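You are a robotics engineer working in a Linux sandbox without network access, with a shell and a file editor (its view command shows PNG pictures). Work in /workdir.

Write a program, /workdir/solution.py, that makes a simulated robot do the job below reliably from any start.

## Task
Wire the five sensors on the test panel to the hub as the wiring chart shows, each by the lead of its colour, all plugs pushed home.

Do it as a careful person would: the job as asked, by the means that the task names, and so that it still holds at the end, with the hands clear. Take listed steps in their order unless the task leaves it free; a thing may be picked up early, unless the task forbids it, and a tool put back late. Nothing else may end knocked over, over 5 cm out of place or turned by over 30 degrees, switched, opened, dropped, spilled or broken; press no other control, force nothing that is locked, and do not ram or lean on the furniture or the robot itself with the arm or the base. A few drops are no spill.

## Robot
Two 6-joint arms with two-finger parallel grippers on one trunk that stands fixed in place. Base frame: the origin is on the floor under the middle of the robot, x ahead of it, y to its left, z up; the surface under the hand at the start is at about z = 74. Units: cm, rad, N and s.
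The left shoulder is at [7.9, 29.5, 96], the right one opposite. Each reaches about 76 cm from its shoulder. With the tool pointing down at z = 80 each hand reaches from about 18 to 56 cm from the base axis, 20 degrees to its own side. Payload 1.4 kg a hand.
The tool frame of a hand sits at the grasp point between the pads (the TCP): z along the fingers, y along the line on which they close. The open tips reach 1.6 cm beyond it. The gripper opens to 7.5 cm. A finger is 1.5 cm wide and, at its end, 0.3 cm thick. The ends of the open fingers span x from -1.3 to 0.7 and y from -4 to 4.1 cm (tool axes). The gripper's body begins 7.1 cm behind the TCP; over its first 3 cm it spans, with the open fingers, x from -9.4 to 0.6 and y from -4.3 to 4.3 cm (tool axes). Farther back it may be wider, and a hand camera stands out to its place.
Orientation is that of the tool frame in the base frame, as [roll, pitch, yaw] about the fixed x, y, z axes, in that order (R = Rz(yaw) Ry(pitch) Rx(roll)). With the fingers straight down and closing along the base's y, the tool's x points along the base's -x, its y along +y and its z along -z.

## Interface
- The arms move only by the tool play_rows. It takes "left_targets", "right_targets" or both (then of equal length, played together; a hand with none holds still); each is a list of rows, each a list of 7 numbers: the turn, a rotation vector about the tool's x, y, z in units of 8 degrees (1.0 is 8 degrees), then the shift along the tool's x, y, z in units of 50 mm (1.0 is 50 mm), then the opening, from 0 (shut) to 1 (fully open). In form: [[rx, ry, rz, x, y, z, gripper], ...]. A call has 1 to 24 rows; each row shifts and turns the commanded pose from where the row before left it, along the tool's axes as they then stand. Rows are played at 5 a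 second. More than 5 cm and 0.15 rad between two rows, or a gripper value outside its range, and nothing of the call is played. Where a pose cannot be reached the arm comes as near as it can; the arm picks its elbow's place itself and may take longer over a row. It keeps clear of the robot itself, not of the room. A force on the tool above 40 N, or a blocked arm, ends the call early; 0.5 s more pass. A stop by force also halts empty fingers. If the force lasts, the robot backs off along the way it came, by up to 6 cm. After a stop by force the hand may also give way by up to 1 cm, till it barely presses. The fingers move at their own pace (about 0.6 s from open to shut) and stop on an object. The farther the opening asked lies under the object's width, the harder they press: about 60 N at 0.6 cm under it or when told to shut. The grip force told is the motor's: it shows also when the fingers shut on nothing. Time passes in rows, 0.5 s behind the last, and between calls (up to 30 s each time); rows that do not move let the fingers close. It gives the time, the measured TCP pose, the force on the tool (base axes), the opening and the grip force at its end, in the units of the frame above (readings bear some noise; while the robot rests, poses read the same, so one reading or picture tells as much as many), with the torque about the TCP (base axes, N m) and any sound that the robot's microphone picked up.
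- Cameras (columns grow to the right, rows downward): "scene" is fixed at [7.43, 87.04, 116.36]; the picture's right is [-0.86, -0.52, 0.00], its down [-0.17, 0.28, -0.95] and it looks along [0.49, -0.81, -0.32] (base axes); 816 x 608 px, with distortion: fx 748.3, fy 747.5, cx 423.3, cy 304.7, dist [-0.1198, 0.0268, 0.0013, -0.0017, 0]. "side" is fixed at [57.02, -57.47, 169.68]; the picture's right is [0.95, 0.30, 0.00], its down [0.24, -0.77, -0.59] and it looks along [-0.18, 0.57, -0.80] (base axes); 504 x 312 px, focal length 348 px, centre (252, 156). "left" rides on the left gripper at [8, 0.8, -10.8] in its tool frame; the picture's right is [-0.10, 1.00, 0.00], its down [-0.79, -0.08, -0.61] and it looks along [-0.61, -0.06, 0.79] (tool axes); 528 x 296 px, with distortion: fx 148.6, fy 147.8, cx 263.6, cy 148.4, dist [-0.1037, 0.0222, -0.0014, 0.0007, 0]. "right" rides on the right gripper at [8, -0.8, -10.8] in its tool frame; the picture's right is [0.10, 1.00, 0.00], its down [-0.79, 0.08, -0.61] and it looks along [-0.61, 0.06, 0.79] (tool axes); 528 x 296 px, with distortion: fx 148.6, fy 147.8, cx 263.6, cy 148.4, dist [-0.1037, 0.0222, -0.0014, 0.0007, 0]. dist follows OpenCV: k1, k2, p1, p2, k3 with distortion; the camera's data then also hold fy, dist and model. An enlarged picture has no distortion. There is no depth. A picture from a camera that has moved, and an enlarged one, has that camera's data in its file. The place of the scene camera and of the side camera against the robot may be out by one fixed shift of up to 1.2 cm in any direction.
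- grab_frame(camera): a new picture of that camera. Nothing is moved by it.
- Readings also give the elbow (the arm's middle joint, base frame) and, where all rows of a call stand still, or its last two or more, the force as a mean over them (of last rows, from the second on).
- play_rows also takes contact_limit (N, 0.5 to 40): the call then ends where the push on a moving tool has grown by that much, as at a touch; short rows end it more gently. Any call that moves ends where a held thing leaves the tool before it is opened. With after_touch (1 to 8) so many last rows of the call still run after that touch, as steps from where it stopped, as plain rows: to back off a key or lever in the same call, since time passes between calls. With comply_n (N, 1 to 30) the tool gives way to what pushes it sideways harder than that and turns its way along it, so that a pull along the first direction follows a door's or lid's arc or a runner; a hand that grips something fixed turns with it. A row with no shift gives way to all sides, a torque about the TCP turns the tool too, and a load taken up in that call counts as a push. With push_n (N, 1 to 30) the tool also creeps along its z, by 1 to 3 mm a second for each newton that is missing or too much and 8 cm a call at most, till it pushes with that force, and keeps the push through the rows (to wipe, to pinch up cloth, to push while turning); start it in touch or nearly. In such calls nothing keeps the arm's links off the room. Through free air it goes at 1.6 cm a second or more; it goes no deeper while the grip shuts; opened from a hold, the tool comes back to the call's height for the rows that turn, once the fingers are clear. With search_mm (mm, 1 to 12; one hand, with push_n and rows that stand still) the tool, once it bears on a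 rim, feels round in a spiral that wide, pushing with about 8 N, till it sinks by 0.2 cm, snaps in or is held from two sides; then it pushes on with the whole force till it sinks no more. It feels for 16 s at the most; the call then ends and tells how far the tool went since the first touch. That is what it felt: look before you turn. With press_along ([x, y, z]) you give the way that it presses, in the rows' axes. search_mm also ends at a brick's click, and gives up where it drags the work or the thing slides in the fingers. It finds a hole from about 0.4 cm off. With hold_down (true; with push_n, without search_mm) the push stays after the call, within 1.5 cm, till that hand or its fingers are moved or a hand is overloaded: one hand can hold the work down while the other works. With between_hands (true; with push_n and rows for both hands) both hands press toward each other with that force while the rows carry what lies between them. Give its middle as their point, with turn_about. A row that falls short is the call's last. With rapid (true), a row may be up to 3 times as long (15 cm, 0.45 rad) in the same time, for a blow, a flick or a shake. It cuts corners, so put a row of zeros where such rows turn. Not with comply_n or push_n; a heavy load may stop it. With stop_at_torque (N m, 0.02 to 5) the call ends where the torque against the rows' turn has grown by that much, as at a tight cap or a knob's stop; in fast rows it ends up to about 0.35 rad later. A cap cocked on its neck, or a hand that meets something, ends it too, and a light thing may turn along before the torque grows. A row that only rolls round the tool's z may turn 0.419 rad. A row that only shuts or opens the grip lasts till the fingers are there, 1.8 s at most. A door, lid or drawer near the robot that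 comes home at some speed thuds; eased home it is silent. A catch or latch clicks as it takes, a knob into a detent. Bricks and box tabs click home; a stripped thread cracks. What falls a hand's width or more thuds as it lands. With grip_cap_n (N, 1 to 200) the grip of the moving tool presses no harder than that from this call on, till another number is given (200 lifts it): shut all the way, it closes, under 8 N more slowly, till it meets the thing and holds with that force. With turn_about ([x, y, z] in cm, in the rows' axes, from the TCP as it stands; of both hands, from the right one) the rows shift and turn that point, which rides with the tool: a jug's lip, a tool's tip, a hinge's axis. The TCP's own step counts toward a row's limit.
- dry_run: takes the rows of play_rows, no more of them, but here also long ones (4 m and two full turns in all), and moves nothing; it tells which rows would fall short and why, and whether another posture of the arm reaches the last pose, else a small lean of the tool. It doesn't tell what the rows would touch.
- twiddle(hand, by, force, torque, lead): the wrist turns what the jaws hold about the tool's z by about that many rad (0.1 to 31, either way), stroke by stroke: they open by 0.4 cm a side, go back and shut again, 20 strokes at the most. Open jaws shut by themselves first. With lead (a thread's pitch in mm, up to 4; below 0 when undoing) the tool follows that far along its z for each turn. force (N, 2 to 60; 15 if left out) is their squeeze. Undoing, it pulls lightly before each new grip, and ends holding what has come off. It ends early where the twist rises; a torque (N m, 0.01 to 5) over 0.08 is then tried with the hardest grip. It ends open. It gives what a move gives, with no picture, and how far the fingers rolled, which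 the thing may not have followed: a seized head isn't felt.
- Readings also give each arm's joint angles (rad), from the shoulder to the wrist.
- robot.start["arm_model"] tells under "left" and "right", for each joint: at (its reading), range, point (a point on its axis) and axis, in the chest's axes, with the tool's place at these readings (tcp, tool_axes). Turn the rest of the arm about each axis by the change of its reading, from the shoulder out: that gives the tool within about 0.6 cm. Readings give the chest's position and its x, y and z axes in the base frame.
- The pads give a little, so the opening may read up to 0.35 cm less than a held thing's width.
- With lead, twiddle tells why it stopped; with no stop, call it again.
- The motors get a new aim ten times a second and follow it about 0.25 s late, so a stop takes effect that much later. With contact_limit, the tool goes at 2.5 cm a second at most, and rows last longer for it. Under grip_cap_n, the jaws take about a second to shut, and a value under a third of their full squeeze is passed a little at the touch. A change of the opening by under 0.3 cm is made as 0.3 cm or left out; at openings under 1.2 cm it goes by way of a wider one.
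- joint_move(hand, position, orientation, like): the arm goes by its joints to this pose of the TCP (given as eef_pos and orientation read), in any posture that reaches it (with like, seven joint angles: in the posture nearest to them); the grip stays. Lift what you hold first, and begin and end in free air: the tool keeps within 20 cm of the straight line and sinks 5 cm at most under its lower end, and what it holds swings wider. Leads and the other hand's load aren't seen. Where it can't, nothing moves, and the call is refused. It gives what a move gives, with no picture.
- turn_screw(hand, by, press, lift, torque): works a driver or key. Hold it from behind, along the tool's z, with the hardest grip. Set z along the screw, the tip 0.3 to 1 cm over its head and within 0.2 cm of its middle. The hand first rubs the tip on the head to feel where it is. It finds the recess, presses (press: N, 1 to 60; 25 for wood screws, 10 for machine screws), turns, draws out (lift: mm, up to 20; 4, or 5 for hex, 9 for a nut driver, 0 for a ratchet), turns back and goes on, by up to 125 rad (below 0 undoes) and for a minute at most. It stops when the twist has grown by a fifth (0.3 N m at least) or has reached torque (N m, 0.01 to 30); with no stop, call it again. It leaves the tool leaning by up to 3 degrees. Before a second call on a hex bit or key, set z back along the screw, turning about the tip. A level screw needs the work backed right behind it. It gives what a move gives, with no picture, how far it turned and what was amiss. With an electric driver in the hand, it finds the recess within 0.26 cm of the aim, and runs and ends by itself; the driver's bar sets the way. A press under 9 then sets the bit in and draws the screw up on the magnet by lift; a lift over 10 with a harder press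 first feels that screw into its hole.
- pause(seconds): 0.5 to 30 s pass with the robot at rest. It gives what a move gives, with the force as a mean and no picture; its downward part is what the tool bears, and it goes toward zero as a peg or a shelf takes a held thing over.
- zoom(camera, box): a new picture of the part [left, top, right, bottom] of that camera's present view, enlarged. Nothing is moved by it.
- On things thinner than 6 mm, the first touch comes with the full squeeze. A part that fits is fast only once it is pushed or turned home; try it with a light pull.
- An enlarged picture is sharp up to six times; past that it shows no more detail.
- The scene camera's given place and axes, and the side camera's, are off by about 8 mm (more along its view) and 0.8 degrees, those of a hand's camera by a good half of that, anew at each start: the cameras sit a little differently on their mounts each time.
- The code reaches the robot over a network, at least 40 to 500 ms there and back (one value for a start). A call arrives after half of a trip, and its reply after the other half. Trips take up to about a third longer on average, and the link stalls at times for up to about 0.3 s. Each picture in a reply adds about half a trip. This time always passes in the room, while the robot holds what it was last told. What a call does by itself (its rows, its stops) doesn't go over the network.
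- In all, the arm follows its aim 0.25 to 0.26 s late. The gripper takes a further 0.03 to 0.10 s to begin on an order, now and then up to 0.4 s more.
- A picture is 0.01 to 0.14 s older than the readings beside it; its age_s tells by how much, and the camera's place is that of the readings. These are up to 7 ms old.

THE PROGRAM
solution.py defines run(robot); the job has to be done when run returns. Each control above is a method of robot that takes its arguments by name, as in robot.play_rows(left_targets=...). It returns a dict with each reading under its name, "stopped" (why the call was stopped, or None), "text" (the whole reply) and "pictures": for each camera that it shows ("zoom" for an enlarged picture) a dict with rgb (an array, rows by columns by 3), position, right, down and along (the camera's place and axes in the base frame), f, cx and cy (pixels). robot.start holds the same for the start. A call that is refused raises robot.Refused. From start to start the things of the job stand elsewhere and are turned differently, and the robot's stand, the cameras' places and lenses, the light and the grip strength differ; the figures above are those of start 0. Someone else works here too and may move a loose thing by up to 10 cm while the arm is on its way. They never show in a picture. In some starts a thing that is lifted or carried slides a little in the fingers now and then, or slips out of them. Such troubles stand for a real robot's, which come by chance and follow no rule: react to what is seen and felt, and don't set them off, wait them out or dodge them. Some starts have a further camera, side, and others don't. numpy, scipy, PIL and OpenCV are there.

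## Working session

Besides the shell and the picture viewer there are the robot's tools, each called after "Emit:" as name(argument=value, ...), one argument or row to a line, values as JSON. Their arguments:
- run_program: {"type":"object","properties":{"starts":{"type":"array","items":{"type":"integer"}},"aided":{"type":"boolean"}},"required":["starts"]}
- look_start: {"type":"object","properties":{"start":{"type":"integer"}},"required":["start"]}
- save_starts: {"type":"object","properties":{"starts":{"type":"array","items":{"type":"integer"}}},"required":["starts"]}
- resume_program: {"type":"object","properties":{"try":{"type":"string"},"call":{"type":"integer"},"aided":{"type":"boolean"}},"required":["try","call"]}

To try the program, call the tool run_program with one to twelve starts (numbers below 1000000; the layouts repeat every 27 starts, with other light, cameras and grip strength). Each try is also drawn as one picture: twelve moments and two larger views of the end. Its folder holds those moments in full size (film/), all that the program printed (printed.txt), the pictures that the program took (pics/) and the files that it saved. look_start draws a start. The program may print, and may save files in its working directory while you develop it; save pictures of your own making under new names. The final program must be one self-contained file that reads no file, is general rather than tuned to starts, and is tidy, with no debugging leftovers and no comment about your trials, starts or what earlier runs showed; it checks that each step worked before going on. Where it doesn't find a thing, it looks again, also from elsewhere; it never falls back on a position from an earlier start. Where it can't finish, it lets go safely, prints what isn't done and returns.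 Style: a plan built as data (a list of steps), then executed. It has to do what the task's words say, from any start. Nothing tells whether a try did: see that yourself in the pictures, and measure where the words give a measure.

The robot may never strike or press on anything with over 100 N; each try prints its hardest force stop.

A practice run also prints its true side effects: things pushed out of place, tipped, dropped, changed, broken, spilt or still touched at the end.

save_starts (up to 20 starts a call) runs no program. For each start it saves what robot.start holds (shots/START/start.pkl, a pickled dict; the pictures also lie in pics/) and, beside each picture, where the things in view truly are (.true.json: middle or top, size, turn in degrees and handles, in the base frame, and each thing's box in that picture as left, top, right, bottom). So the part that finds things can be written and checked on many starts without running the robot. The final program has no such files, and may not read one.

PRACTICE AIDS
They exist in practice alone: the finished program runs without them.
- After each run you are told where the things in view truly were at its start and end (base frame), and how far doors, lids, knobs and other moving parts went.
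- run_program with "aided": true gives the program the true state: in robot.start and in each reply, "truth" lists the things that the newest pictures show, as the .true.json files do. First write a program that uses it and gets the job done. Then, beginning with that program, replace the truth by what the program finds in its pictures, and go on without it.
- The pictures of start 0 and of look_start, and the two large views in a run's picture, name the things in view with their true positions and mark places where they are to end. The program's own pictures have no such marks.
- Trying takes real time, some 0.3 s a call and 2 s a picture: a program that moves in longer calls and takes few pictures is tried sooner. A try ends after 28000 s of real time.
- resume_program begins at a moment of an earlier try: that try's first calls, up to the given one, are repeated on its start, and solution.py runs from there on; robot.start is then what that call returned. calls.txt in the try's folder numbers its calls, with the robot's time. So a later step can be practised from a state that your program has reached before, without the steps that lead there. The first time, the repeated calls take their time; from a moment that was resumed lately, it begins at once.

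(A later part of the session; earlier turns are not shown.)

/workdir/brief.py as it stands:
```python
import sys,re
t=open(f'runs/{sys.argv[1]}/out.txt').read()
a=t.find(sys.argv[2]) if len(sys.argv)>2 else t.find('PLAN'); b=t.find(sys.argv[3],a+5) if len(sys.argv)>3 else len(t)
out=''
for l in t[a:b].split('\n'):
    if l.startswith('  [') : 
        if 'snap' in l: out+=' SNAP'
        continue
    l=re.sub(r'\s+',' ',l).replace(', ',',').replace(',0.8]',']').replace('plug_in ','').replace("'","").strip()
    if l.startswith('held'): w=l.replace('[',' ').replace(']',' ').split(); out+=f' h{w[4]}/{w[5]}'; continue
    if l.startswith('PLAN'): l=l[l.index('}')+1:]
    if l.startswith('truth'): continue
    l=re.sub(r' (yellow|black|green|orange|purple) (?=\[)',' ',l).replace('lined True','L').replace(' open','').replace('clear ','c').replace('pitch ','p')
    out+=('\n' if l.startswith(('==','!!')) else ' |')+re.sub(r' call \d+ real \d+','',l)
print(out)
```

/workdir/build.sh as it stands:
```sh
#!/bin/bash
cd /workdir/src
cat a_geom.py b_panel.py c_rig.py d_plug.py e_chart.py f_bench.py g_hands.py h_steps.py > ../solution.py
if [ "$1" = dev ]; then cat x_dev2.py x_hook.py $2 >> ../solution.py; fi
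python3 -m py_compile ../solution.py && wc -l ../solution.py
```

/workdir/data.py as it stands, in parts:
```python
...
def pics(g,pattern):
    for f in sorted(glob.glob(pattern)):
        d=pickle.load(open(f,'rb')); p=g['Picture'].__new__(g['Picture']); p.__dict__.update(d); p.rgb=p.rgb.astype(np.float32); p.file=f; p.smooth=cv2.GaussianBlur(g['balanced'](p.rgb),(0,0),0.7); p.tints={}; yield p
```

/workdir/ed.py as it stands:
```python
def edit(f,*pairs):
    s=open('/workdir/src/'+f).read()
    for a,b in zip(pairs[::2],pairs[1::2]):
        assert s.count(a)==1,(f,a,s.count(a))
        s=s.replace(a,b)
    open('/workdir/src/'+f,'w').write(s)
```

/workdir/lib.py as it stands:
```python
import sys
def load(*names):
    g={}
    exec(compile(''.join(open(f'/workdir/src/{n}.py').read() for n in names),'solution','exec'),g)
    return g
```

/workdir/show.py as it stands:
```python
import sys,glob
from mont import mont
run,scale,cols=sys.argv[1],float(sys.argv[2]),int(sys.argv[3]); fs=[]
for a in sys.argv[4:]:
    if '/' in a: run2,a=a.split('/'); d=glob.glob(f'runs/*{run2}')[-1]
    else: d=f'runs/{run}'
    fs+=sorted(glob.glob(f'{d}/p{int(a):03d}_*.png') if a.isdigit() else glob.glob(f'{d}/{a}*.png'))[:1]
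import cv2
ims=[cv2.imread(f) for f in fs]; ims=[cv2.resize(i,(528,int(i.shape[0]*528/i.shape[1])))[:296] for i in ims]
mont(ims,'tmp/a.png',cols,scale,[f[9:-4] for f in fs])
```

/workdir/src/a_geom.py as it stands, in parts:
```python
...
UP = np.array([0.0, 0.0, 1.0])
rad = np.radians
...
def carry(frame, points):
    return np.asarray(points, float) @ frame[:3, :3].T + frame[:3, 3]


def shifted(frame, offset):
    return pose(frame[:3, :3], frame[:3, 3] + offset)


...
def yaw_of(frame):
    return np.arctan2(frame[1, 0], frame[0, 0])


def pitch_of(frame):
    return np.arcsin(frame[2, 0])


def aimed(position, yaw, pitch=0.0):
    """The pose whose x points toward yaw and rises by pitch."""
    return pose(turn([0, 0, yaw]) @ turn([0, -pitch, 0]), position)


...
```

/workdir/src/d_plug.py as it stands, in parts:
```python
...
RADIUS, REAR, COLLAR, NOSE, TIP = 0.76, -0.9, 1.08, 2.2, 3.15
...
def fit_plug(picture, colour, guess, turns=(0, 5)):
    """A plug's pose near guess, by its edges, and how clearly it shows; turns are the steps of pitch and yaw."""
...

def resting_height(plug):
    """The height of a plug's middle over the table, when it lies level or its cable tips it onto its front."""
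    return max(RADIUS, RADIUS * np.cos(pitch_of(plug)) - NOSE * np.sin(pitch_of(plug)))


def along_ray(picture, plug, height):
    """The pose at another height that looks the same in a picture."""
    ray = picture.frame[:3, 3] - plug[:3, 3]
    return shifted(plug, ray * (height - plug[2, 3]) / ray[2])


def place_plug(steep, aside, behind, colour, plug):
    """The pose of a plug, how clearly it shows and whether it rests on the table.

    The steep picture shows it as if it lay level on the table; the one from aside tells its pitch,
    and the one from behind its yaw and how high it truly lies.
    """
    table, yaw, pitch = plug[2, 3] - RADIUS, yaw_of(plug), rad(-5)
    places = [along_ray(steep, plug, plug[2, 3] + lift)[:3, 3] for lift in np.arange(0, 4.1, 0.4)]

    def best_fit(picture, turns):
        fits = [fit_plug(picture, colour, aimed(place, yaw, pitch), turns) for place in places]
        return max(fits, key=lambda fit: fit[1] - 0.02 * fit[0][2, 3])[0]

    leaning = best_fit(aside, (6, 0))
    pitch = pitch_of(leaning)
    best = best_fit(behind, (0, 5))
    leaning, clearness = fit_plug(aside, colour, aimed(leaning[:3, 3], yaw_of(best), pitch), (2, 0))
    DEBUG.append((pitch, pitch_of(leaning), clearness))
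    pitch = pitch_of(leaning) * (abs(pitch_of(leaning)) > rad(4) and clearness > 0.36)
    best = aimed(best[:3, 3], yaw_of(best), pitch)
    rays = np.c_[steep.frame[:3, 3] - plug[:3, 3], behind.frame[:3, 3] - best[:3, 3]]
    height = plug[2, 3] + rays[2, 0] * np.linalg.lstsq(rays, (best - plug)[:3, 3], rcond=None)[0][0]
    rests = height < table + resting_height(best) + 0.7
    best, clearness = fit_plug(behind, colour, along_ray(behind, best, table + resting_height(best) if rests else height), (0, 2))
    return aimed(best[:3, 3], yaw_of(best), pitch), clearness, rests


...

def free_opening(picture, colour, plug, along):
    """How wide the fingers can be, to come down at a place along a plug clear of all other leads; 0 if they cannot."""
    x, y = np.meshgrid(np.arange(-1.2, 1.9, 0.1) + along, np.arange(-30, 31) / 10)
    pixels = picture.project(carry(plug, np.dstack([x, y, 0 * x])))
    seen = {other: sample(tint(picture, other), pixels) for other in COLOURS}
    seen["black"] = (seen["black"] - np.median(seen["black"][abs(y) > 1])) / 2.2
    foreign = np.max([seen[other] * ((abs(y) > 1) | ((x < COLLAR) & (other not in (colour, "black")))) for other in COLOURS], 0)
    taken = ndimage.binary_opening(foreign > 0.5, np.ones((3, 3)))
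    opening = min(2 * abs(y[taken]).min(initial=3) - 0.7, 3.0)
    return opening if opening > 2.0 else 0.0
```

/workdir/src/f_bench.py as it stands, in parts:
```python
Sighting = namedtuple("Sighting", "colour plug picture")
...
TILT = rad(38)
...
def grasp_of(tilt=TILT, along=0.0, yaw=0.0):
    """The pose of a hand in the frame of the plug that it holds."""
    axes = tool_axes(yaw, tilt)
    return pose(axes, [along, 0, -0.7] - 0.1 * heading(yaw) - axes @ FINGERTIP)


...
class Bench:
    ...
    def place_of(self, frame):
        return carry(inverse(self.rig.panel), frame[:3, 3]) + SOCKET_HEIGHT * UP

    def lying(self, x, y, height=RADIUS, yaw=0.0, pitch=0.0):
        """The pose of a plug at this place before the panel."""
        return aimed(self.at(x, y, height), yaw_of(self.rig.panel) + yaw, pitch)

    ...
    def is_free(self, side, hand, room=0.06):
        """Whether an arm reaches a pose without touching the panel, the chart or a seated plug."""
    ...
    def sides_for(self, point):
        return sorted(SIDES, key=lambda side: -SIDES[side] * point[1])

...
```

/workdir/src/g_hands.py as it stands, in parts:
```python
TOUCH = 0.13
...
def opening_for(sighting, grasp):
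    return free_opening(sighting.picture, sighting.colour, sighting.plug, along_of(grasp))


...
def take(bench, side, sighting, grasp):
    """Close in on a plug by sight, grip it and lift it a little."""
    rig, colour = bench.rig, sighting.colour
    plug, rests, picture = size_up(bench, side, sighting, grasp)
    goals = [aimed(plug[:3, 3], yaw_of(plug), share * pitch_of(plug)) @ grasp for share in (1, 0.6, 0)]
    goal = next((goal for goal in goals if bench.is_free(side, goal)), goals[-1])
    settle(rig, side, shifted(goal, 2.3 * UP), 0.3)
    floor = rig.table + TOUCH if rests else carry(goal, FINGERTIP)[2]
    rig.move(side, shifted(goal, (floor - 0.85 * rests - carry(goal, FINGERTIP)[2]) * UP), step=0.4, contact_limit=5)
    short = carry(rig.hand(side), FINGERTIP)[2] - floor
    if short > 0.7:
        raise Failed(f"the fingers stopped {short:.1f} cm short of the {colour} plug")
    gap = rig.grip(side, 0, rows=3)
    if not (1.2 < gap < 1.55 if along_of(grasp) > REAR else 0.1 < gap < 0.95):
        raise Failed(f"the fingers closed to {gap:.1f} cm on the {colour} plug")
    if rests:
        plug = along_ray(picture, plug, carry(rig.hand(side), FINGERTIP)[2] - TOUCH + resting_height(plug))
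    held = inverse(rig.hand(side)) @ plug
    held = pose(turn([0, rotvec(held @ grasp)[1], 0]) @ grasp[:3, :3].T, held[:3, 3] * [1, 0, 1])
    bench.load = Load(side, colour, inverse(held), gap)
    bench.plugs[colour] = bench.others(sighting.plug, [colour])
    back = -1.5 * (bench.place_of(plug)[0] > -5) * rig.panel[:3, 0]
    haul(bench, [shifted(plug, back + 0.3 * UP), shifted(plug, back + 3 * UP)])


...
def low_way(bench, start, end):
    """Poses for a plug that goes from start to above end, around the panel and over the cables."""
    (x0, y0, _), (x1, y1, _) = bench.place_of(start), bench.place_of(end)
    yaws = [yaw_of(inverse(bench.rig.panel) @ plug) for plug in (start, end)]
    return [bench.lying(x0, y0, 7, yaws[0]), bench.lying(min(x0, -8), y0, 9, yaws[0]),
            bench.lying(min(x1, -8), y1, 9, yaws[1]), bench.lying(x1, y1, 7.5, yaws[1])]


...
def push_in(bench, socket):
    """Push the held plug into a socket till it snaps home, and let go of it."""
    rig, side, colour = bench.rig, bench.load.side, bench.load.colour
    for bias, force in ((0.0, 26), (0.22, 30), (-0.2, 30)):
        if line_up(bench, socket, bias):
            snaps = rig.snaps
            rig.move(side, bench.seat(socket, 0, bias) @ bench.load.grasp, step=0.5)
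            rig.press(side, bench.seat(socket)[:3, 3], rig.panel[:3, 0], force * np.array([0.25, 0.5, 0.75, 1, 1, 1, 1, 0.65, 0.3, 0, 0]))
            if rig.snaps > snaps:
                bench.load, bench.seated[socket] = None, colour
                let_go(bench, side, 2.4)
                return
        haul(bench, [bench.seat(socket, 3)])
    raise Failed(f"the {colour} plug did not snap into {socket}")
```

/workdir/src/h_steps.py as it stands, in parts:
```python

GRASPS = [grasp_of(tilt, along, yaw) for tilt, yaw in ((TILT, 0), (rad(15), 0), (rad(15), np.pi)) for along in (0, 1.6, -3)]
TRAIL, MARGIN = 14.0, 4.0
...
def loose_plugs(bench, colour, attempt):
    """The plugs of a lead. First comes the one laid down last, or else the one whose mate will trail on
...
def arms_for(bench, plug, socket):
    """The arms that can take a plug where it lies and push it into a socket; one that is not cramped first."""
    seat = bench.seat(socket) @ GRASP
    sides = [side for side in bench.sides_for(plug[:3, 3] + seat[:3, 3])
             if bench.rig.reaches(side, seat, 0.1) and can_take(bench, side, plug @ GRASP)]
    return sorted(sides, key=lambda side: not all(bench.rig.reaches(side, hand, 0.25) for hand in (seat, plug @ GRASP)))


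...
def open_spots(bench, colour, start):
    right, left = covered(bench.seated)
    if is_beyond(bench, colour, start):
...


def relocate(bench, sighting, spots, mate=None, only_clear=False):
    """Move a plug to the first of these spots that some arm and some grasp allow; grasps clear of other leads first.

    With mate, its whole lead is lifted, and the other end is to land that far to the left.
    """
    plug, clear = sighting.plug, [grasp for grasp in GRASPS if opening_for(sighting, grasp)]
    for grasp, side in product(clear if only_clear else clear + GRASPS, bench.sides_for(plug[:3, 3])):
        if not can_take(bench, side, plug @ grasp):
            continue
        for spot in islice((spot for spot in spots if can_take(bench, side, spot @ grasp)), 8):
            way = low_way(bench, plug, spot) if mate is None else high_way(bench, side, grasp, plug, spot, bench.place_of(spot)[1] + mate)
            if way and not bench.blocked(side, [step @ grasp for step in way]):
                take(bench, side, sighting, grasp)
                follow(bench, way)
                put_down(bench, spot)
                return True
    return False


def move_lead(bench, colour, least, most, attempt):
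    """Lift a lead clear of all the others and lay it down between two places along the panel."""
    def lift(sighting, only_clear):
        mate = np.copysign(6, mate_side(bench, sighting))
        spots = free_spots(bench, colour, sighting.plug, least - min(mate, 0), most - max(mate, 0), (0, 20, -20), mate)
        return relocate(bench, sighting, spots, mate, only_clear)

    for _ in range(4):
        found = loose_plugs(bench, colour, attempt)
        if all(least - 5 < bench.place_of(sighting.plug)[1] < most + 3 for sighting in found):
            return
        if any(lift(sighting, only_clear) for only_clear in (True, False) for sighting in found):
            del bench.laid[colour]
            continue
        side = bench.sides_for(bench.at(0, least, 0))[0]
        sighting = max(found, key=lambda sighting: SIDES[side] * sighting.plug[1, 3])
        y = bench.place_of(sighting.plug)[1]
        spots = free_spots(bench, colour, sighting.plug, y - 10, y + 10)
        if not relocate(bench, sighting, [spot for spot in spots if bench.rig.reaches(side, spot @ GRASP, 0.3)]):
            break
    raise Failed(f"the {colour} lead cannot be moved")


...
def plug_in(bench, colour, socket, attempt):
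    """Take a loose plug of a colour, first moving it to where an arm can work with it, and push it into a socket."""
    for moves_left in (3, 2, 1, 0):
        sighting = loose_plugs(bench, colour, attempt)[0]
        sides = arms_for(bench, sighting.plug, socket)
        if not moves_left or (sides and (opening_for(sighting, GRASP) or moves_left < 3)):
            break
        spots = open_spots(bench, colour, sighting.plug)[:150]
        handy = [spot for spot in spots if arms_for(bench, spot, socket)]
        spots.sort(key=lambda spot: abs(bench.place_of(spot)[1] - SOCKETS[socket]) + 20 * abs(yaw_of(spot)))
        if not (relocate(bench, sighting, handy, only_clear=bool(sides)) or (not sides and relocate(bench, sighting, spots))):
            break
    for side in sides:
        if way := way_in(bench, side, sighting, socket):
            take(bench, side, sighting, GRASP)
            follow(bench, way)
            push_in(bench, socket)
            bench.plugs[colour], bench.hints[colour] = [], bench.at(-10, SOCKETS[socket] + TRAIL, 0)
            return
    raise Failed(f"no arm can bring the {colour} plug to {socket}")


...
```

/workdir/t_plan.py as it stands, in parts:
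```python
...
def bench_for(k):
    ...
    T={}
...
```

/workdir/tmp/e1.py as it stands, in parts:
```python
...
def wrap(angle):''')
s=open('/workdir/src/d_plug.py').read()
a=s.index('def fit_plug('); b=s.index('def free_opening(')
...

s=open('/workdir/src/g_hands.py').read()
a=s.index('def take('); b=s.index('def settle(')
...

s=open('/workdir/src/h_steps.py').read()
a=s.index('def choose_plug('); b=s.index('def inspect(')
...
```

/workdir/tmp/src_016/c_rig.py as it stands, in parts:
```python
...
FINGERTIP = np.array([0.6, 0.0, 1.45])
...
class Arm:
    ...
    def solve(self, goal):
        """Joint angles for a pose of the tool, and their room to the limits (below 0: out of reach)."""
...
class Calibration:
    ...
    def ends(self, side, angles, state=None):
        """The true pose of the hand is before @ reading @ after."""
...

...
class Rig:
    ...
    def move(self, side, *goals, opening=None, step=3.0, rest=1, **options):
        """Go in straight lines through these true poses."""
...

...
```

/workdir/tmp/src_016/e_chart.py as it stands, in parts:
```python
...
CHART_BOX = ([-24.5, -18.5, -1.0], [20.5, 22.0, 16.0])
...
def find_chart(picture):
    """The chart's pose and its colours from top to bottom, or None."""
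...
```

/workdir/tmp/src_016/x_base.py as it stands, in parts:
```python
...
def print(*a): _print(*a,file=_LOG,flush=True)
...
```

```bash
cd /workdir; python3 - <<'E'
from ed import edit
s=open('src/d_plug.py').read()
a=s.index('def resting_height('); b=s.index('def along_ray(')
s=s[:a]+'''def resting_height(plug):
    """The height of a plug's middle over the table, when it lies level or is tipped onto one of its ends."""
    return RADIUS * np.cos(pitch_of(plug)) + max(-end * np.sin(pitch_of(plug)) for end in (REAR, NOSE))


'''+s[b:]
a=s.index('def place_plug('); b=s.index('def free_opening(')
s=s[:a]+'''def height_from(first, plug, second, same):
    """The height at which the lines of sight from two pictures, each to a pose that fits it, pass closest."""
    rays = np.c_[first.frame[:3, 3] - plug[:3, 3], second.frame[:3, 3] - same[:3, 3]]
    return plug[2, 3] + rays[2, 0] * np.linalg.lstsq(rays, (same - plug)[:3, 3], rcond=None)[0][0]


def place_plug(steep, aside, behind, colour, plug):
    """The pose of a plug, how clearly it shows and whether it rests on the table.

    The steep picture shows it as if it lay level on the table. The one from aside tells its pitch and
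    the one from behind its yaw; it counts as raised only if both pairs of pictures say so.
    """
    table = plug[2, 3] - RADIUS
    places = [along_ray(steep, plug, plug[2, 3] + lift)[:3, 3] for lift in np.arange(0, 4.1, 0.4)]

    def best_fit(picture, pitch, turns):
        fits = [fit_plug(picture, colour, aimed(place, yaw_of(plug), pitch), turns) for place in places]
        return max(fits, key=lambda fit: fit[1] - 0.02 * fit[0][2, 3])[0]

    leaning = best_fit(aside, rad(-5), (6, 0))
    best = best_fit(behind, pitch_of(leaning), (0, 5))
    leaning, clearness = fit_plug(aside, colour, aimed(leaning[:3, 3], yaw_of(best), pitch_of(leaning)), (2, 0))
    DEBUG.append((0, pitch_of(leaning), clearness))
    is_level = clearness < 0.4 or -2.5 < np.degrees(pitch_of(leaning)) < (7.5 if colour == "black" else 3)
    best = aimed(best[:3, 3], yaw_of(best), 0.0 if is_level else pitch_of(leaning))
    height = min(height_from(steep, plug, behind, best), height_from(aside, leaning, behind, best) + 0.25)
    rests = height < table + resting_height(best) + 0.7
    best = along_ray(behind, best, table + resting_height(best) if rests else height)
    return *fit_plug(behind, colour, best, (0, 2)), rests


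DEBUG = []


'''+s[b:]
s=s.replace('R1, (','0.35, (').replace('R2, (','0.31, (').replace('R3, (','0.38, (')
open('src/d_plug.py','w').write(s)
edit('g_hands.py','''    floor = rig.table + TOUCH if rests else carry(goal, FINGERTIP)[2]
    rig.move(side, shifted(goal, (floor - 0.85 * rests - carry(goal, FINGERTIP)[2]) * UP), step=0.4, contact_limit=5)
''','''    floor = rig.table + TOUCH if rests else carry(goal, FINGERTIP)[2]
    rig.move(side, shifted(goal, (floor - (0.85 if rests else 0.4) - carry(goal, FINGERTIP)[2]) * UP), step=0.4, contact_limit=5)
''','((0.0, 26), (0.22, 30), (-0.2, 30))','((0.0, 29), (0.2, 32), (-0.2, 32))')
E
cat > t_plan4.py <<'E'
from t_plan import *
from data import pics
np.set_printoptions(precision=1,suppress=True,linewidth=170)
b,T=bench_for(0)
b.rig.calibration.mean[:4]=[48.9,7.5,78,0]; b.seated={'P':'black','4':'black','3':'purple','D':'purple','5':'orange','B':'orange'}
for f in sorted(glob.glob('runs/017_start0/p*_read_chart.pkl'))[1:2]:
    p=next(pics(g,f)); b.chart=find_chart(p)[0]; print(b.chart,CHART_BOX)
for P in (b.lying(13.2,31.3,yaw=rad(32)),b.lying(16.1,26.6,yaw=rad(32))):
  for tilt in (15,25,38,50):
    s=''
    for along in (0,1.6,-3,-6):
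      for yaw in (0,):
        h=P@grasp_of(rad(tilt),along,yaw); s+=f"  {along}: reach {b.rig.arms['left'].solve(h)[1]:.2f} {b.rig.arms['left'].solve(shifted(h,7*UP))[1]:.2f} free {b.is_free('left',h,-5)}"
    print(tilt,s)
E
python3 t_plan4.py; python3 show.py 017_start0 1.0 2 117 f119
```

```text
[[-0.2 -0.5  0.8 70.7]
 [-1.   0.1 -0.2  0.7]
 [ 0.  -0.9 -0.5 85.8]
 [ 0.   0.   0.   1. ]] ([-24.5, -18.5, -1.0], [20.5, 22.0, 16.0])
15   0: reach -1.00 -1.00 free True  1.6: reach -1.00 -1.00 free True  -3: reach 0.21 -0.06 free False  -6: reach 0.57 0.45 free True
25   0: reach 0.42 0.29 free False  1.6: reach 0.21 -0.03 free True  -3: reach 0.70 0.61 free False  -6: reach 0.91 0.83 free False
38   0: reach 0.90 0.84 free False  1.6: reach 0.79 0.72 free False  -3: reach 1.08 1.02 free False  -6: reach 1.23 1.18 free False
50   0: reach 1.13 1.15 free False  1.6: reach 1.09 1.06 free False  -3: reach 1.14 1.14 free False  -6: reach 1.12 1.12 free False
15   0: reach -1.00 -1.00 free False  1.6: reach -1.00 -1.00 free False  -3: reach -1.00 -1.00 free False  -6: reach 0.22 -0.05 free False
25   0: reach -0.18 -1.00 free False  1.6: reach -1.00 -1.00 free False  -3: reach 0.42 0.28 free False  -6: reach 0.68 0.58 free False
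38   0: reach 0.67 0.60 free False  1.6: reach 0.54 0.45 free False  -3: reach 0.87 0.81 free False  -6: reach 1.04 0.98 free False
50   0: reach 0.98 0.96 free False  1.6: reach 0.89 0.86 free False  -3: reach 1.07 1.07 free False  -6: reach 1.04 1.04 free False
```

View /workdir/tmp/a.png

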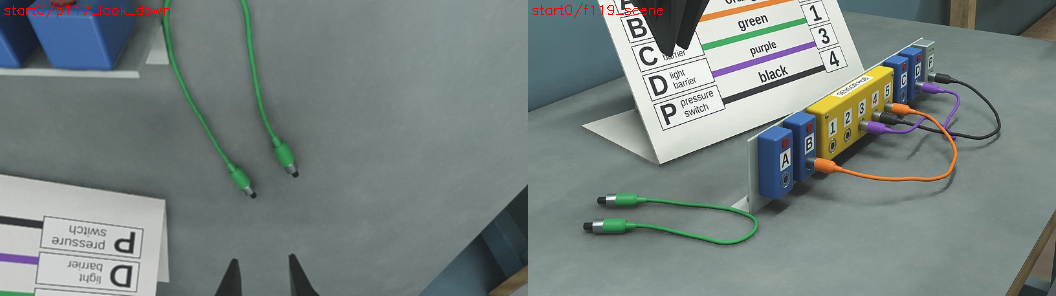

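```bash
cd /workdir; python3 - <<'E'
from ed import edit
edit('h_steps.py','''GRASPS = [grasp_of(tilt, along, yaw) for tilt, yaw in ((TILT, 0), (rad(15), 0), (rad(15), np.pi)) for along in (0, 1.6, -3)]''',
'''GRASPS = [grasp_of(rad(tilt), along, rad(yaw)) for along in (0, 1.6, -3, -6)
          for tilt, yaw in ((38, 0), (25, 0), (15, 0), (15, 180), (38, -22), (38, 22), (25, -22), (25, 22))]''',
'''        sighting = loose_plugs(bench, colour, attempt)[0]
        sides = arms_for(bench, sighting.plug, socket)
''','''        found = loose_plugs(bench, colour, attempt)
        sighting, sides = found[0], arms_for(bench, found[0].plug, socket)
''',
'''        if not (relocate(bench, sighting, handy, only_clear=bool(sides)) or (not sides and relocate(bench, sighting, spots))):
            break
''','''        moves = [(sighting, handy)] if sides else product(found, (handy, spots))
        if not any(relocate(bench, *move, only_clear=bool(sides)) for move in moves):
            break
''','''    for grasp, side in product(clear if only_clear else clear + GRASPS, bench.sides_for(plug[:3, 3])):''',
'''    others = [] if only_clear else [grasp for grasp in GRASPS if not opening_for(sighting, grasp)]
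    for grasp, side in product(clear + others, bench.sides_for(plug[:3, 3])):''')
edit('g_hands.py','''    return [bench.lying(x0, y0, 7, yaws[0]), bench.lying(min(x0, -8), y0, 9, yaws[0]),
''','''    over = 4 * (x0 > 0)
    return [bench.lying(x0, y0, 7 + over, yaws[0]), bench.lying(min(x0, -8), y0, 9 + over, yaws[0]),
''')
E
cat >> t_plan4.py <<'E'
import lib
G=g
G['opening_for']=lambda s,gr:3.0
def fake_take(b,side,s,gr): print('   take',side,[k for k,x in enumerate(GRASPS) if x is gr],'%.1fs'%(time.time()-t0))
G['take']=fake_take; G['follow']=lambda *a:0; G['put_down']=lambda b,s:print('   put',b.place_of(s),np.degrees(yaw_of(s)))
for P in (b.lying(13.2,31.3,yaw=rad(32)),b.lying(16.1,26.6,yaw=rad(32)),b.lying(15,17+7,yaw=rad(-5)),b.lying(16,36,yaw=rad(0)),b.lying(10,25,yaw=rad(-11))):
    t0=time.time(); spots=open_spots(b,'green',P)[:150]; handy=[s for s in spots if arms_for(b,s,'1')]; print(len(handy),'%.1f'%(time.time()-t0))
    print(relocate(b,Sighting('green',P,None),handy),'%.1f'%(time.time()-t0))
E
python3 t_plan4.py | tail -20
```

```text
147 0.7
   take left [4] 0.7s
   put [-8.  30.5  0.8] 0.0
True 0.7
148 0.7
   take left [12] 0.7s
   put [-8.  25.5  0.8] 0.0
True 0.7
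150 0.7
   take left [1] 0.7s
   put [-8.  23.   0.8] 0.0
True 0.7
145 0.6
   take left [0] 0.6s
   put [-8.  35.5  0.8] 0.0
True 0.6
150 0.6
   take left [12] 0.6s
   put [-8.  25.5  0.8] 0.0
True 0.6
```

```bash
cd /workdir; cat > src/x_stress.py <<'E'
_loose=loose_plugs
def loose_plugs(bench,colour,attempt):
    r=_loose(bench,colour,attempt)
    return r[::-1] if colour not in bench.laid else r
MAXFAIL=5
E
./build.sh dev x_stress.py
```

```text
1599 ../solution.py
```

Emit:
run_program(
  starts=[0,6,9,12,17,25],
  aided=true,
)

```text
start 0: the program ran to its end; ended at 311 s after 266 calls; force stops 0; side effects: none; picture: runs/018_start0/film.png
truly, at the start (base frame, cm): yellow lead middle [30.1, 8.0, 74.3]; yellow plug middle [40.3, 4.8, 74.7], turned -122.0 degrees; yellow plug middle [37.2, 0.1, 74.7], turned -123.0 degrees; orange lead middle [36.6, -28.4, 74.3]; orange plug middle [47.0, -26.0, 74.7], turned -92.0 degrees; orange plug middle [46.8, -31.6, 74.7], turned -92.0 degrees; green lead middle [55.1, 32.4, 74.3]; green plug middle [62.8, 39.2, 74.7], turned -57.0 degrees; green plug middle [65.8, 34.5, 74.7], turned -57.0 degrees; purple lead middle [29.8, 20.1, 74.6]; purple plug middle [39.2, 21.0, 74.9], turned 103.0 degrees; purple plug middle [38.9, 15.3, 74.7], turned 56.0 degrees; black lead middle [30.8, -5.2, 74.3]; black plug middle [41.4, -6.6, 74.7], turned -113.0 degrees; black plug middle [39.2, -11.8, 74.7], turned -113.0 degrees
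truly, at the end (base frame, cm): yellow lead middle [30.0, 49.1, 74.3]; yellow plug middle [41.9, 49.3, 74.7], turned -101.0 degrees; yellow plug middle [36.5, 40.6, 74.7], turned -123.0 degrees; orange lead middle [36.6, -28.4, 74.3]; orange plug middle [47.0, -26.0, 74.7], turned -92.0 degrees; orange plug middle [46.8, -31.6, 74.7], turned -92.0 degrees; green lead middle [55.1, 32.4, 74.3]; green plug middle [62.8, 39.2, 74.7], turned -57.0 degrees; green plug middle [65.8, 34.5, 74.7], turned -57.0 degrees; purple lead middle [37.7, 8.6, 77.0]; purple plug middle [47.6, 7.5, 78.0], turned 90.0 degrees; purple plug middle [43.4, 1.4, 75.1], turned 14.0 degrees; black lead middle [36.0, 0.4, 75.0]; black plug middle [47.5, 3.8, 77.9], turned -93.0 degrees; black plug middle [42.9, -9.1, 74.7], turned -124.0 degrees; wiring chart middle [73.6, 2.2, 87.3], turned -102.0 degrees
plug_in purple D - the fingers stopped 3.5 cm short of the purple plug
plug_in purple D - the fingers stopped 1.0 cm short of the purple plug
plug_in purple D - the fingers stopped 1.0 cm short of the purple plug
plug_in purple D - the fingers stopped 1.3 cm short of the purple plug
plug_in purple D - the fingers stopped 2.1 cm short of the purple plug
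aborted

start 6: the program ran to its end; ended at 191 s after 131 calls; force stops 0; side effects: none; picture: runs/018_start6/film.png
truly, at the start (base frame, cm): yellow lead middle [31.8, -7.6, 74.3]; yellow plug middle [42.4, -7.3, 74.7], turned -104.0 degrees; yellow plug middle [41.1, -12.7, 74.7], turned -104.0 degrees; orange lead middle [38.5, -37.0, 74.3]; orange plug middle [49.1, -38.2, 74.7], turned -112.0 degrees; orange plug middle [47.0, -43.4, 74.7], turned -112.0 degrees; green lead middle [36.7, 23.2, 74.3]; green plug middle [47.3, 22.7, 74.7], turned -108.0 degrees; green plug middle [45.6, 17.4, 74.7], turned -108.0 degrees; purple lead middle [33.4, 8.7, 74.3]; purple plug middle [44.0, 9.3, 74.7], turned -102.0 degrees; purple plug middle [42.8, 3.8, 74.7], turned -102.0 degrees; black lead middle [36.1, -25.7, 74.3]; black plug middle [46.6, -23.7, 74.7], turned -94.0 degrees; black plug middle [46.2, -29.3, 74.7], turned -94.0 degrees
truly, at the end (base frame, cm): yellow lead middle [31.8, -7.6, 74.3]; yellow plug middle [42.4, -7.3, 74.7], turned -104.0 degrees; yellow plug middle [41.1, -12.7, 74.7], turned -104.0 degrees; orange lead middle [38.5, -37.0, 74.3]; orange plug middle [49.1, -38.2, 74.7], turned -112.0 degrees; orange plug middle [47.0, -43.4, 74.7], turned -112.0 degrees; green lead middle [36.7, 23.2, 74.3]; green plug middle [47.3, 22.7, 74.7], turned -108.0 degrees; green plug middle [45.6, 17.4, 74.7], turned -108.0 degrees; purple lead middle [33.4, 8.7, 74.3]; purple plug middle [44.0, 9.3, 74.7], turned -102.0 degrees; purple plug middle [42.8, 3.8, 74.7], turned -102.0 degrees; black lead middle [36.1, -25.7, 74.3]; black plug middle [46.6, -23.7, 74.7], turned -94.0 degrees; black plug middle [46.2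, -29.3, 74.7], turned -94.0 degrees; wiring chart middle [69.8, -2.2, 87.3], turned -98.0 degrees
move_lead yellow 36.0 51.0 - the fingers stopped 0.9 cm short of the yellow plug
move_lead yellow 36.0 51.0 - the fingers stopped 0.9 cm short of the yellow plug
move_lead yellow 36.0 51.0 - the fingers stopped 1.2 cm short of the yellow plug
move_lead yellow 36.0 51.0 - the fingers stopped 1.2 cm short of the yellow plug
move_lead yellow 36.0 51.0 - the fingers stopped 0.9 cm short of the yellow plug
aborted

start 9: the program ran to its end; ended at 250 s after 176 calls; force stops 0; side effects: none; picture: runs/018_start9/film.png
truly, at the start (base frame, cm): yellow lead middle [35.0, -12.5, 74.3]; yellow plug middle [44.8, -8.4, 74.7], turned -83.0 degrees; yellow plug middle [45.6, -13.9, 74.7], turned -83.0 degrees; orange lead middle [32.5, -40.4, 74.3]; orange plug middle [42.4, -36.5, 74.7], turned -83.0 degrees; orange plug middle [43.1, -42.0, 74.7], turned -83.0 degrees; green lead middle [49.6, 25.4, 74.3]; green plug middle [60.2, 26.3, 74.7], turned -101.0 degrees; green plug middle [59.2, 20.7, 74.7], turned -100.0 degrees; purple lead middle [36.5, 1.6, 74.3]; purple plug middle [43.8, 9.4, 74.7], turned -58.0 degrees; purple plug middle [46.7, 4.6, 74.7], turned -58.0 degrees; black lead middle [34.4, -29.6, 74.3]; black plug middle [41.6, -21.7, 74.7], turned -57.0 degrees; black plug middle [44.6, -26.4, 74.7], turned -57.0 degrees
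truly, at the end (base frame, cm): yellow lead middle [27.2, 33.7, 74.3]; yellow plug middle [38.8, 34.1, 74.7], turned -101.0 degrees; yellow plug middle [35.3, 27.5, 74.7], turned -106.0 degrees; orange lead middle [32.5, -40.4, 74.3]; orange plug middle [42.4, -36.5, 74.7], turned -83.0 degrees; orange plug middle [43.1, -42.0, 74.7], turned -83.0 degrees; green lead middle [49.6, 25.4, 74.3]; green plug middle [60.2, 26.3, 74.7], turned -101.0 degrees; green plug middle [59.2, 20.7, 74.7], turned -100.0 degrees; purple lead middle [36.5, 1.6, 74.3]; purple plug middle [43.8, 9.4, 74.7], turned -58.0 degrees; purple plug middle [46.7, 4.6, 74.7], turned -58.0 degrees; black lead middle [37.8, -32.7, 75.1]; black plug middle [47.5, -30.5, 77.9], turned -89.0 degrees; black plug middle [44.8, -26.7, 74.7], turned -35.0 degrees; wiring chart middle [77.3, -5.6, 87.3], turned -95.0 degrees
plug_in black 4 - the fingers stopped 1.3 cm short of the black plug
plug_in black 4 - the fingers stopped 0.7 cm short of the black plug
plug_in black 4 - the fingers stopped 0.7 cm short of the black plug
plug_in black 4 - the fingers stopped 1.0 cm short of the black plug
plug_in black 4 - the fingers stopped 0.8 cm short of the black plug
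aborted

start 12: the program ran to its end; ended at 204 s after 176 calls; force stops 0; side effects: none; picture: runs/018_start12/film.png
truly, at the start (base frame, cm): yellow lead middle [33.6, 3.4, 74.3]; yellow plug middle [44.0, 1.2, 74.7], turned -117.0 degrees; yellow plug middle [41.5, -3.8, 74.7], turned -117.0 degrees; orange lead middle [33.0, -22.8, 74.3]; orange plug middle [43.5, -24.8, 74.7], turned -117.0 degrees; orange plug middle [41.0, -29.8, 74.7], turned -117.0 degrees; green lead middle [32.3, 22.0, 74.3]; green plug middle [39.8, 29.1, 74.7], turned -64.0 degrees; green plug middle [43.2, 24.2, 74.7], turned -66.0 degrees; purple lead middle [32.2, 18.0, 74.5]; purple plug middle [42.5, 18.7, 74.8], turned -101.0 degrees; purple plug middle [42.2, 14.2, 74.7], turned -98.0 degrees; black lead middle [32.8, -14.1, 74.3]; black plug middle [43.1, -11.5, 74.7], turned -90.0 degrees; black plug middle [43.1, -17.1, 74.7], turned -90.0 degrees; wiring chart middle [71.1, -3.3, 87.3], turned -81.0 degrees
truly, at the end (base frame, cm): yellow lead middle [28.9, 45.1, 74.3]; yellow plug middle [41.9, 44.4, 74.8], turned -106.0 degrees; yellow plug middle [29.8, 32.8, 74.7], turned -157.0 degrees; orange lead middle [32.9, -22.9, 74.3]; orange plug middle [43.5, -24.8, 74.7], turned -115.0 degrees; orange plug middle [41.0, -29.8, 74.7], turned -116.0 degrees; green lead middle [32.3, 22.0, 74.3]; green plug middle [39.8, 29.1, 74.7], turned -64.0 degrees; green plug middle [43.2, 24.2, 74.7], turned -66.0 degrees; purple lead middle [32.2, 18.0, 74.5]; purple plug middle [42.5, 18.7, 74.8], turned -101.0 degrees; purple plug middle [42.2, 14.2, 74.7], turned -98.0 degrees; black lead middle [37.1, -22.3, 75.6]; black plug middle [47.4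, -20.6, 77.9], turned -88.0 degrees; black plug middle [44.8, -17.7, 74.8], turned -46.0 degrees; wiring chart middle [71.1, -3.3, 87.3], turned -81.0 degrees
plug_in black 4 - the fingers stopped 2.0 cm short of the black plug
plug_in black 4 - the fingers stopped 1.7 cm short of the black plug
plug_in black 4 - the fingers stopped 1.7 cm short of the black plug
plug_in black 4 - the fingers stopped 1.6 cm short of the black plug
plug_in black 4 - the fingers stopped 1.7 cm short of the black plug
aborted

start 17: the program ran to its end; ended at 472 s after 332 calls; force stops 0; side effects: none; picture: runs/018_start17/film.png
truly, at the start (base frame, cm): yellow lead middle [38.3, 5.6, 74.3]; yellow plug middle [48.6, 8.4, 74.7], turned -90.0 degrees; yellow plug middle [48.6, 2.8, 74.7], turned -90.0 degrees; orange lead middle [40.0, -19.3, 74.3]; orange plug middle [50.2, -16.2, 74.7], turned -88.0 degrees; orange plug middle [50.3, -21.8, 74.7], turned -88.0 degrees; green lead middle [35.1, 30.2, 74.3]; green plug middle [45.5, 32.3, 74.7], turned -94.0 degrees; green plug middle [45.2, 26.7, 74.7], turned -94.0 degrees; purple lead middle [32.1, 18.7, 74.3]; purple plug middle [42.7, 17.3, 74.7], turned -112.0 degrees; purple plug middle [40.6, 12.2, 74.7], turned -112.0 degrees; black lead middle [39.1, -3.9, 74.3]; black plug middle [49.4, -1.2, 74.7], turned -90.0 degrees; black plug middle [49.4, -6.8, 74.7], turned -90.0 degrees
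truly, at the end (base frame, cm): yellow lead middle [35.5, 53.7, 74.3]; yellow plug middle [46.9, 51.6, 74.8], turned -114.0 degrees; yellow plug middle [40.3, 43.6, 74.7], turned -139.0 degrees; orange lead middle [43.1, -1.4, 75.3]; orange plug middle [52.6, -0.1, 78.1], turned -89.0 degrees; orange plug middle [46.5, 7.6, 74.7], turned -12.0 degrees; green lead middle [35.0, 30.0, 74.3]; green plug middle [45.4, 31.6, 74.7], turned -96.0 degrees; green plug middle [45.2, 26.7, 74.7], turned -94.0 degrees; purple lead middle [43.5, -2.1, 76.0]; purple plug middle [52.5, 7.5, 77.9], turned -90.0 degrees; purple plug middle [52.6, -10.5, 78.0], turned -90.0 degrees; black lead middle [45.8, -6.0, 76.4]; black plug middle [52.6, -15.4, 78.0], turned -92.0 degrees; black plug middle [52.5, 3.6, 77.9], turned -87.0 degrees; wiring chart middle [75.5, 16.4, 87.3], turned -94.0 degrees
plug_in purple D - the fingers stopped 1.3 cm short of the purple plug
plug_in purple D - the fingers stopped 0.9 cm short of the purple plug
plug_in orange B - the fingers stopped 2.8 cm short of the orange plug
plug_in orange B - the fingers stopped 2.0 cm short of the orange plug
plug_in orange B - the orange plug is no longer seen where it lay
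aborted

start 25: the program ran to its end; ended at 261 s after 176 calls; force stops 0; side effects: none; picture: runs/018_start25/film.png
truly, at the start (base frame, cm): yellow lead middle [32.2, -5.0, 74.5]; yellow plug middle [42.4, -4.4, 74.8], turned -102.0 degrees; yellow plug middle [42.2, -9.6, 74.7], turned -101.0 degrees; orange lead middle [40.3, -31.0, 74.3]; orange plug middle [50.3, -34.7, 74.7], turned -126.0 degrees; orange plug middle [47.1, -39.3, 74.7], turned -126.0 degrees; green lead middle [55.2, 19.7, 74.5]; green plug middle [64.9, 19.3, 74.7], turned -95.0 degrees; green plug middle [64.4, 13.7, 74.7], turned -95.0 degrees; purple lead middle [30.9, 2.4, 74.5]; purple plug middle [39.0, 9.7, 74.7], turned -62.0 degrees; purple plug middle [40.9, 4.6, 74.7], turned -61.0 degrees; black lead middle [30.6, -14.2, 74.3]; black plug middle [41.1, -16.0, 74.7], turned -115.0 degrees; black plug middle [38.8, -21.1, 74.7], turned -115.0 degrees
truly, at the end (base frame, cm): yellow lead middle [30.3, 38.8, 74.3]; yellow plug middle [41.8, 39.4, 74.7], turned -99.0 degrees; yellow plug middle [38.8, 33.3, 74.7], turned -104.0 degrees; orange lead middle [40.3, -31.0, 74.3]; orange plug middle [50.3, -34.7, 74.7], turned -126.0 degrees; orange plug middle [47.1, -39.3, 74.7], turned -126.0 degrees; green lead middle [55.2, 19.7, 74.5]; green plug middle [64.9, 19.3, 74.7], turned -95.0 degrees; green plug middle [64.4, 13.7, 74.7], turned -95.0 degrees; purple lead middle [35.4, -3.1, 74.3]; purple plug middle [38.6, 7.2, 74.7], turned -30.0 degrees; purple plug middle [42.6, 4.5, 74.7], turned -26.0 degrees; black lead middle [37.2, -27.5, 75.3]; black plug middle [47.5, -25.5, 77.9], turned -89.0 degrees; black plug middle [44.6, -22.8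, 74.8], turned -42.0 degrees; wiring chart middle [73.6, -13.7, 87.3], turned -88.0 degrees
plug_in black 4 - the fingers stopped 2.2 cm short of the black plug
plug_in black 4 - the fingers stopped 1.9 cm short of the black plug
plug_in black 4 - the fingers stopped 1.9 cm short of the black plug
plug_in black 4 - the fingers stopped 1.9 cm short of the black plug
plug_in black 4 - no arm can bring the black plug to 4
aborted
```

```bash
cd /workdir; python3 brief.py 018_start6 "== move"; python3 brief.py 018_start9 "== plug_in black 4"; python3 brief.py 018_start12 "== plug_in black 4"; python3 brief.py 018_start0 "== plug_in purple D";  python3 brief.py 018_start17 "== plug_in purple D"; grep -A22 "== move_lead yellow" runs/018_start6/out.txt | head -24 | cut -c1-220
```

```text
== move_lead yellow 36.0 51.0 0 |saw 31 [([-7.6,0.5],-16),([-8.9,-4.9],-16)] |placed 35 [ 1.7 -0.17 0. ] p0(1,0.73) c0.44 (90,74.7)
!! FAILED the fingers stopped 0.9 cm short of the yellow plug
== move_lead yellow 36.0 51.0 1 |saw 36 [([-8.9,-5.0],-16),([-7.6,0.5],-17)] |placed 40 [ 1.67 -0.13 0. ] p0(1,0.73) c0.45 (90,74.7)
!! FAILED the fingers stopped 0.9 cm short of the yellow plug
== move_lead yellow 36.0 51.0 2 |saw 41 [([-8.9,-4.9],-15),([-7.6,0.5],-16)] |placed 45 [ 2.19 -0.22 0. ] p0(0,0.70) c0.40 (90,74.7)
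!! FAILED the fingers stopped 1.2 cm short of the yellow plug
== move_lead yellow 36.0 51.0 3 |saw 46 [([-9.0,-4.9],-17),([-7.6,0.5],-17)] |placed 50 [ 2.19 -0.17 0. ] p0(0,0.71) c0.40 (90,74.7)
!! FAILED the fingers stopped 1.2 cm short of the yellow plug
== move_lead yellow 36.0 51.0 4 |saw 51 [([-8.9,-5.0],-16),([-7.6,0.5],-17)] |placed 55 [ 1.56 -0.19 0. ] p0(2,0.73) c0.48 (90,74.7)
!! FAILED the fingers stopped 0.9 cm short of the yellow plug
== inspect 0 |END calls 131 real 309 |

== black 4 0 |saw 50 [([-4.7,-20.1],54)] |placed 53 [ 0.13 -0.12 0. ] p0(2,0.83) c0.53 (90,74.8)
!! FAILED the fingers stopped 1.3 cm short of the black plug
== black 4 1 |saw 54 [([-4.7,-20.2],54)] |placed 57 [0.21 0.05 0. ] p0(3,0.84) c0.52 (90,74.7)
!! FAILED the fingers stopped 0.7 cm short of the black plug
== black 4 2 |saw 58 [([-4.6,-20.2],54)] |placed 61 [0.13 0.08 0. ] p0(2,0.83) c0.53 (90,74.7)
!! FAILED the fingers stopped 0.7 cm short of the black plug
== black 4 3 |saw 62 [([-4.6,-20.2],54)] |placed 65 [0.19 0.08 0. ] p0(3,0.82) c0.52 (90,74.7)
!! FAILED the fingers stopped 1.0 cm short of the black plug
== black 4 4 |saw 66 [([-4.6,-20.2],54)] |placed 69 [0.13 0.08 0. ] p0(3,0.83) c0.52 (90,74.7)
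!! FAILED the fingers stopped 0.8 cm short of the black plug
== inspect 0 |END calls 176 real 477 |

== black 4 0 |saw 49 [([-5.5,-20.9],42)] |placed 52 [-0.12 -0.12 0. ] p0(-2,0.73) c0.46 (87,74.8)
!! FAILED the fingers stopped 2.0 cm short of the black plug
== black 4 1 |saw 58 [([-5.1,-20.9],44)] |placed 61 [-0. -0.08 0. ] p0(-2,0.73) c0.50 (86,74.8)
!! FAILED the fingers stopped 1.7 cm short of the black plug
== black 4 2 |saw 62 [([-5.0,-21.1],45)] |placed 65 [0.06 0.16 0. ] p0(-1,0.72) c0.50 (86,74.8)
!! FAILED the fingers stopped 1.7 cm short of the black plug
== black 4 3 |saw 66 [([-4.9,-21.1],44)] |placed 69 [0.06 0.16 0. ] p0(-2,0.74) c0.53 (86,74.8)
!! FAILED the fingers stopped 1.6 cm short of the black plug
== black 4 4 |saw 70 [([-4.8,-21.1],45)] |placed 73 [0. 0.24 0. ] p0(-2,0.75) c0.52 (86,74.8)
!! FAILED the fingers stopped 1.7 cm short of the black plug
== inspect 0 |END calls 176 real 436 |

== purple D 0 |saw 87 [([-5.8,-5.1],-68)] |placed 90 [-0.42 -0.24 0.91] p-24(-24,0.42) c0.42 (67,75.2)
!! FAILED the fingers stopped 3.5 cm short of the purple plug
== purple D 1 |saw 91 [([-5.4,-5.6],-66)] |placed 94 [-0.3 -0.38 0.67] p-19(-20,0.54) c0.40 (72,75.1)
!! FAILED the fingers stopped 1.0 cm short of the purple plug
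== purple D 2 |saw 95 [([-5.4,-5.4],-66)] |placed 98 [-0.17 -0.53 0.66] p-17(-17,0.58) c0.45 (71,75.1)
!! FAILED the fingers stopped 1.0 cm short of the purple plug
== purple D 3 |saw 99 [([-5.4,-5.5],-66)] |placed 102 [-0.18 -0.42 0.64] p-18(-18,0.60) c0.42 (71,75.1)
!! FAILED the fingers stopped 1.3 cm short of the purple plug
== purple D 4 |saw 103 [([-5.4,-5.5],-67)] |placed 106 [-0.09 -0.51 0.66] p-20(-20,0.51) c0.45 (70,75.1)
!! FAILED the fingers stopped 2.1 cm short of the purple plug
== inspect 0 |END calls 266 real 661 |

== purple D 0 |saw 77 [([-3.9,1.2],40)] |placed 80 [ 0.13 -0.16 0. ] p0(1,0.63) c0.65 (90,74.8)
!! FAILED the fingers stopped 1.3 cm short of the purple plug
== purple D 1 |saw 81 [([-3.6,1.2],44)] |placed 84 [-0.18 0. 0.05] p3(3,0.65) c0.54 (90,74.7)
!! FAILED the fingers stopped 0.9 cm short of the purple plug
== purple D 2 |saw 85 [([-3.4,1.3],40)] |placed 88 [-0.13 -0.04 0.05] p3(3,0.61) c0.49 (90,74.7) |took left [25] 2.7 [-0.48 0. -0.07] p3 |put ([-8.0,5.0],0) |saw 89 [([-6.8,4.7],51)] |placed 92 [-0.07 0.43 0.39] p-11(-11,0.69) c0.63 (79,75.0) |took right [0] 3.0 [-0.38 0. 0.3 ] p-0 h0./0.74 h0.08/0.73 |NO SIGHT 95 h0.08/0.74 |NO SIGHT 96 h0.08/0.75 |NO SIGHT 97 h0.05/0.75 |L 0.0 [-1.72 0.03 0.02] SNAP
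== orange 5 0 |saw 98 [([-16.6,-46.3],-50),([-8.1,-37.2],-18)] |placed 102 [ 0.25 -0. 0. ] p0(-1,0.74) c0.65 (90,74.8) |took right [0] 3.0 [ 0.07 0. -0.07] p0 |hang ([-5.0,9.0,41.0],50) [([-5.0,9.5,38.2],-40.0),([-5.3,4.0,5.4],151.0)] h0.1/0.74 h0.1/0.74 h0.18/0.73 |L 0.0 [-1.79 0.07 0.06] SNAP
== orange B 0 |saw 106 [([-7.7,-0.9],78)] |placed 109 [-0. -0. 0.] p0(0,0.73) c0.39 (90,74.7)
!! FAILED the fingers stopped 2.8 cm short of the orange plug
== orange B 1 |saw 110 [([-7.5,-0.9],78)] |placed 113 [0.06 0.2 0. ] p0(0,0.75) c0.49 (90,74.7)
!! FAILED the fingers stopped 2.0 cm short of the orange plug
== orange B 2 |saw 114 [([-7.5,-0.9],78)] |placed 117 [-0.06 0.16 0. ] p0(1,0.72) c0.35 (90,74.7)
!! FAILED the orange plug is no longer seen where it lay
== orange B 3 |END calls 332 real 964 |
== move_lead yellow 36.0 51.0 0 call 56 real 120
  [57 t=74.2 play_rows r n=9 ] [40.59, -8.12, 91.19] F=[-1.18, -0.38, 0.08] gap=2.4  
   saw 31 yellow [([-7.6, 0.5, 0.8], -16), ([-8.9, -4.9, 0.8], -16)]
  [61 t=78.5 play_rows r n=12 ] [29.91, -41.38, 96.19] F=[-0.74, 0.03, -0.71] gap=2.4  
  [62 t=82.2 play_rows l n=15 ] [43.53, 5.81, 84.04] F=[0.5, -0.3, 0.2] gap=3.01  
  [64 t=84.2 play_rows l n=5 ] [41.4, -5.48, 80.64] F=[-0.3, -0.1, -0.3] gap=3.01  
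   placed 35 yellow [ 1.7  -0.17  0.  ] pitch 0(1,0.73) clear 0.44  (90, 74.7)
  [66 t=86.0 play_rows l n=3 ] [42.74, -6.01, 76.64] F=[-0.4, 0.1, 1.1] gap=3.01  
  [67 t=88.5 play_rows l n=10 {'contact_limit': 5}] [43.04, -6.23, 75.09] F=[0.2, 0.4, 1.8] gap=3.01 stopped in row 9 (left hand): the force on the tool changed by as much as was asked; the commanded pose now lies on the
!! FAILED the fingers stopped 0.9 cm short of the yellow plug
  [69 t=90.1 play_rows l n=2 ] [43.03, -6.17, 75.11] F=[0.35, -0.58, 0.94] gap=3.81  
  [70 t=91.6 play_rows l n=4 ] [42.77, -6.11, 81.31] F=[0.2, 0.9, 0.0] gap=3.83  
== move_lead yellow 36.0 51.0 1 call 70 real 154
  [71 t=95.7 play_rows l n=17 ] [25.75, 42.29, 96.07] F=[-1.19, -0.14, -0.78] gap=3.83  
  [72 t=98.8 play_rows r n=12 ] [40.93, -8.05, 91.14] F=[-1.11, -0.87, -0.59] gap=2.4  
   saw 36 yellow [([-8.9, -5.0, 0.8], -16), ([-7.6, 0.5, 0.8], -17)]
  [76 t=103.3 play_rows r n=12 ] [29.68, -41.42, 96.4] F=[0.3, -0.47, -0.14] gap=2.4  
  [77 t=107.0 play_rows l n=15 ] [44.17, 5.82, 83.5] F=[-0.4, -0.6, 0.2] gap=3.01  
  [79 t=109.0 play_rows l n=5 ] [41.39, -5.4, 80.87] F=[0.3, 1.0, 0.1] gap=3.01  
   placed 40 yellow [ 1.67 -0.13  0.  ] pitch 0(1,0.73) clear 0.45  (90, 74.7)
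  [81 t=110.8 play_rows l n=3 ] [42.64, -6.04, 76.38] F=[0.5, 1.3, 0.5] gap=3.01  
  [82 t=111.9 play_rows l n=2 ] [43.12, -6.11, 76.55] F=[-0.3, -0.1, 0.5] gap=3.01  
  [83 t=114.3 play_rows l n=10 {'contact_limit': 5}] [42.99, -6.3, 75.07] F=[-0.1, -0.2, -0.2] gap=3.01 stopped in row 9 (left hand): the force on the tool changed by as much as was asked; the commanded pose now lies on 
!! FAILED the fingers stopped 0.9 cm short of the yellow plug
```

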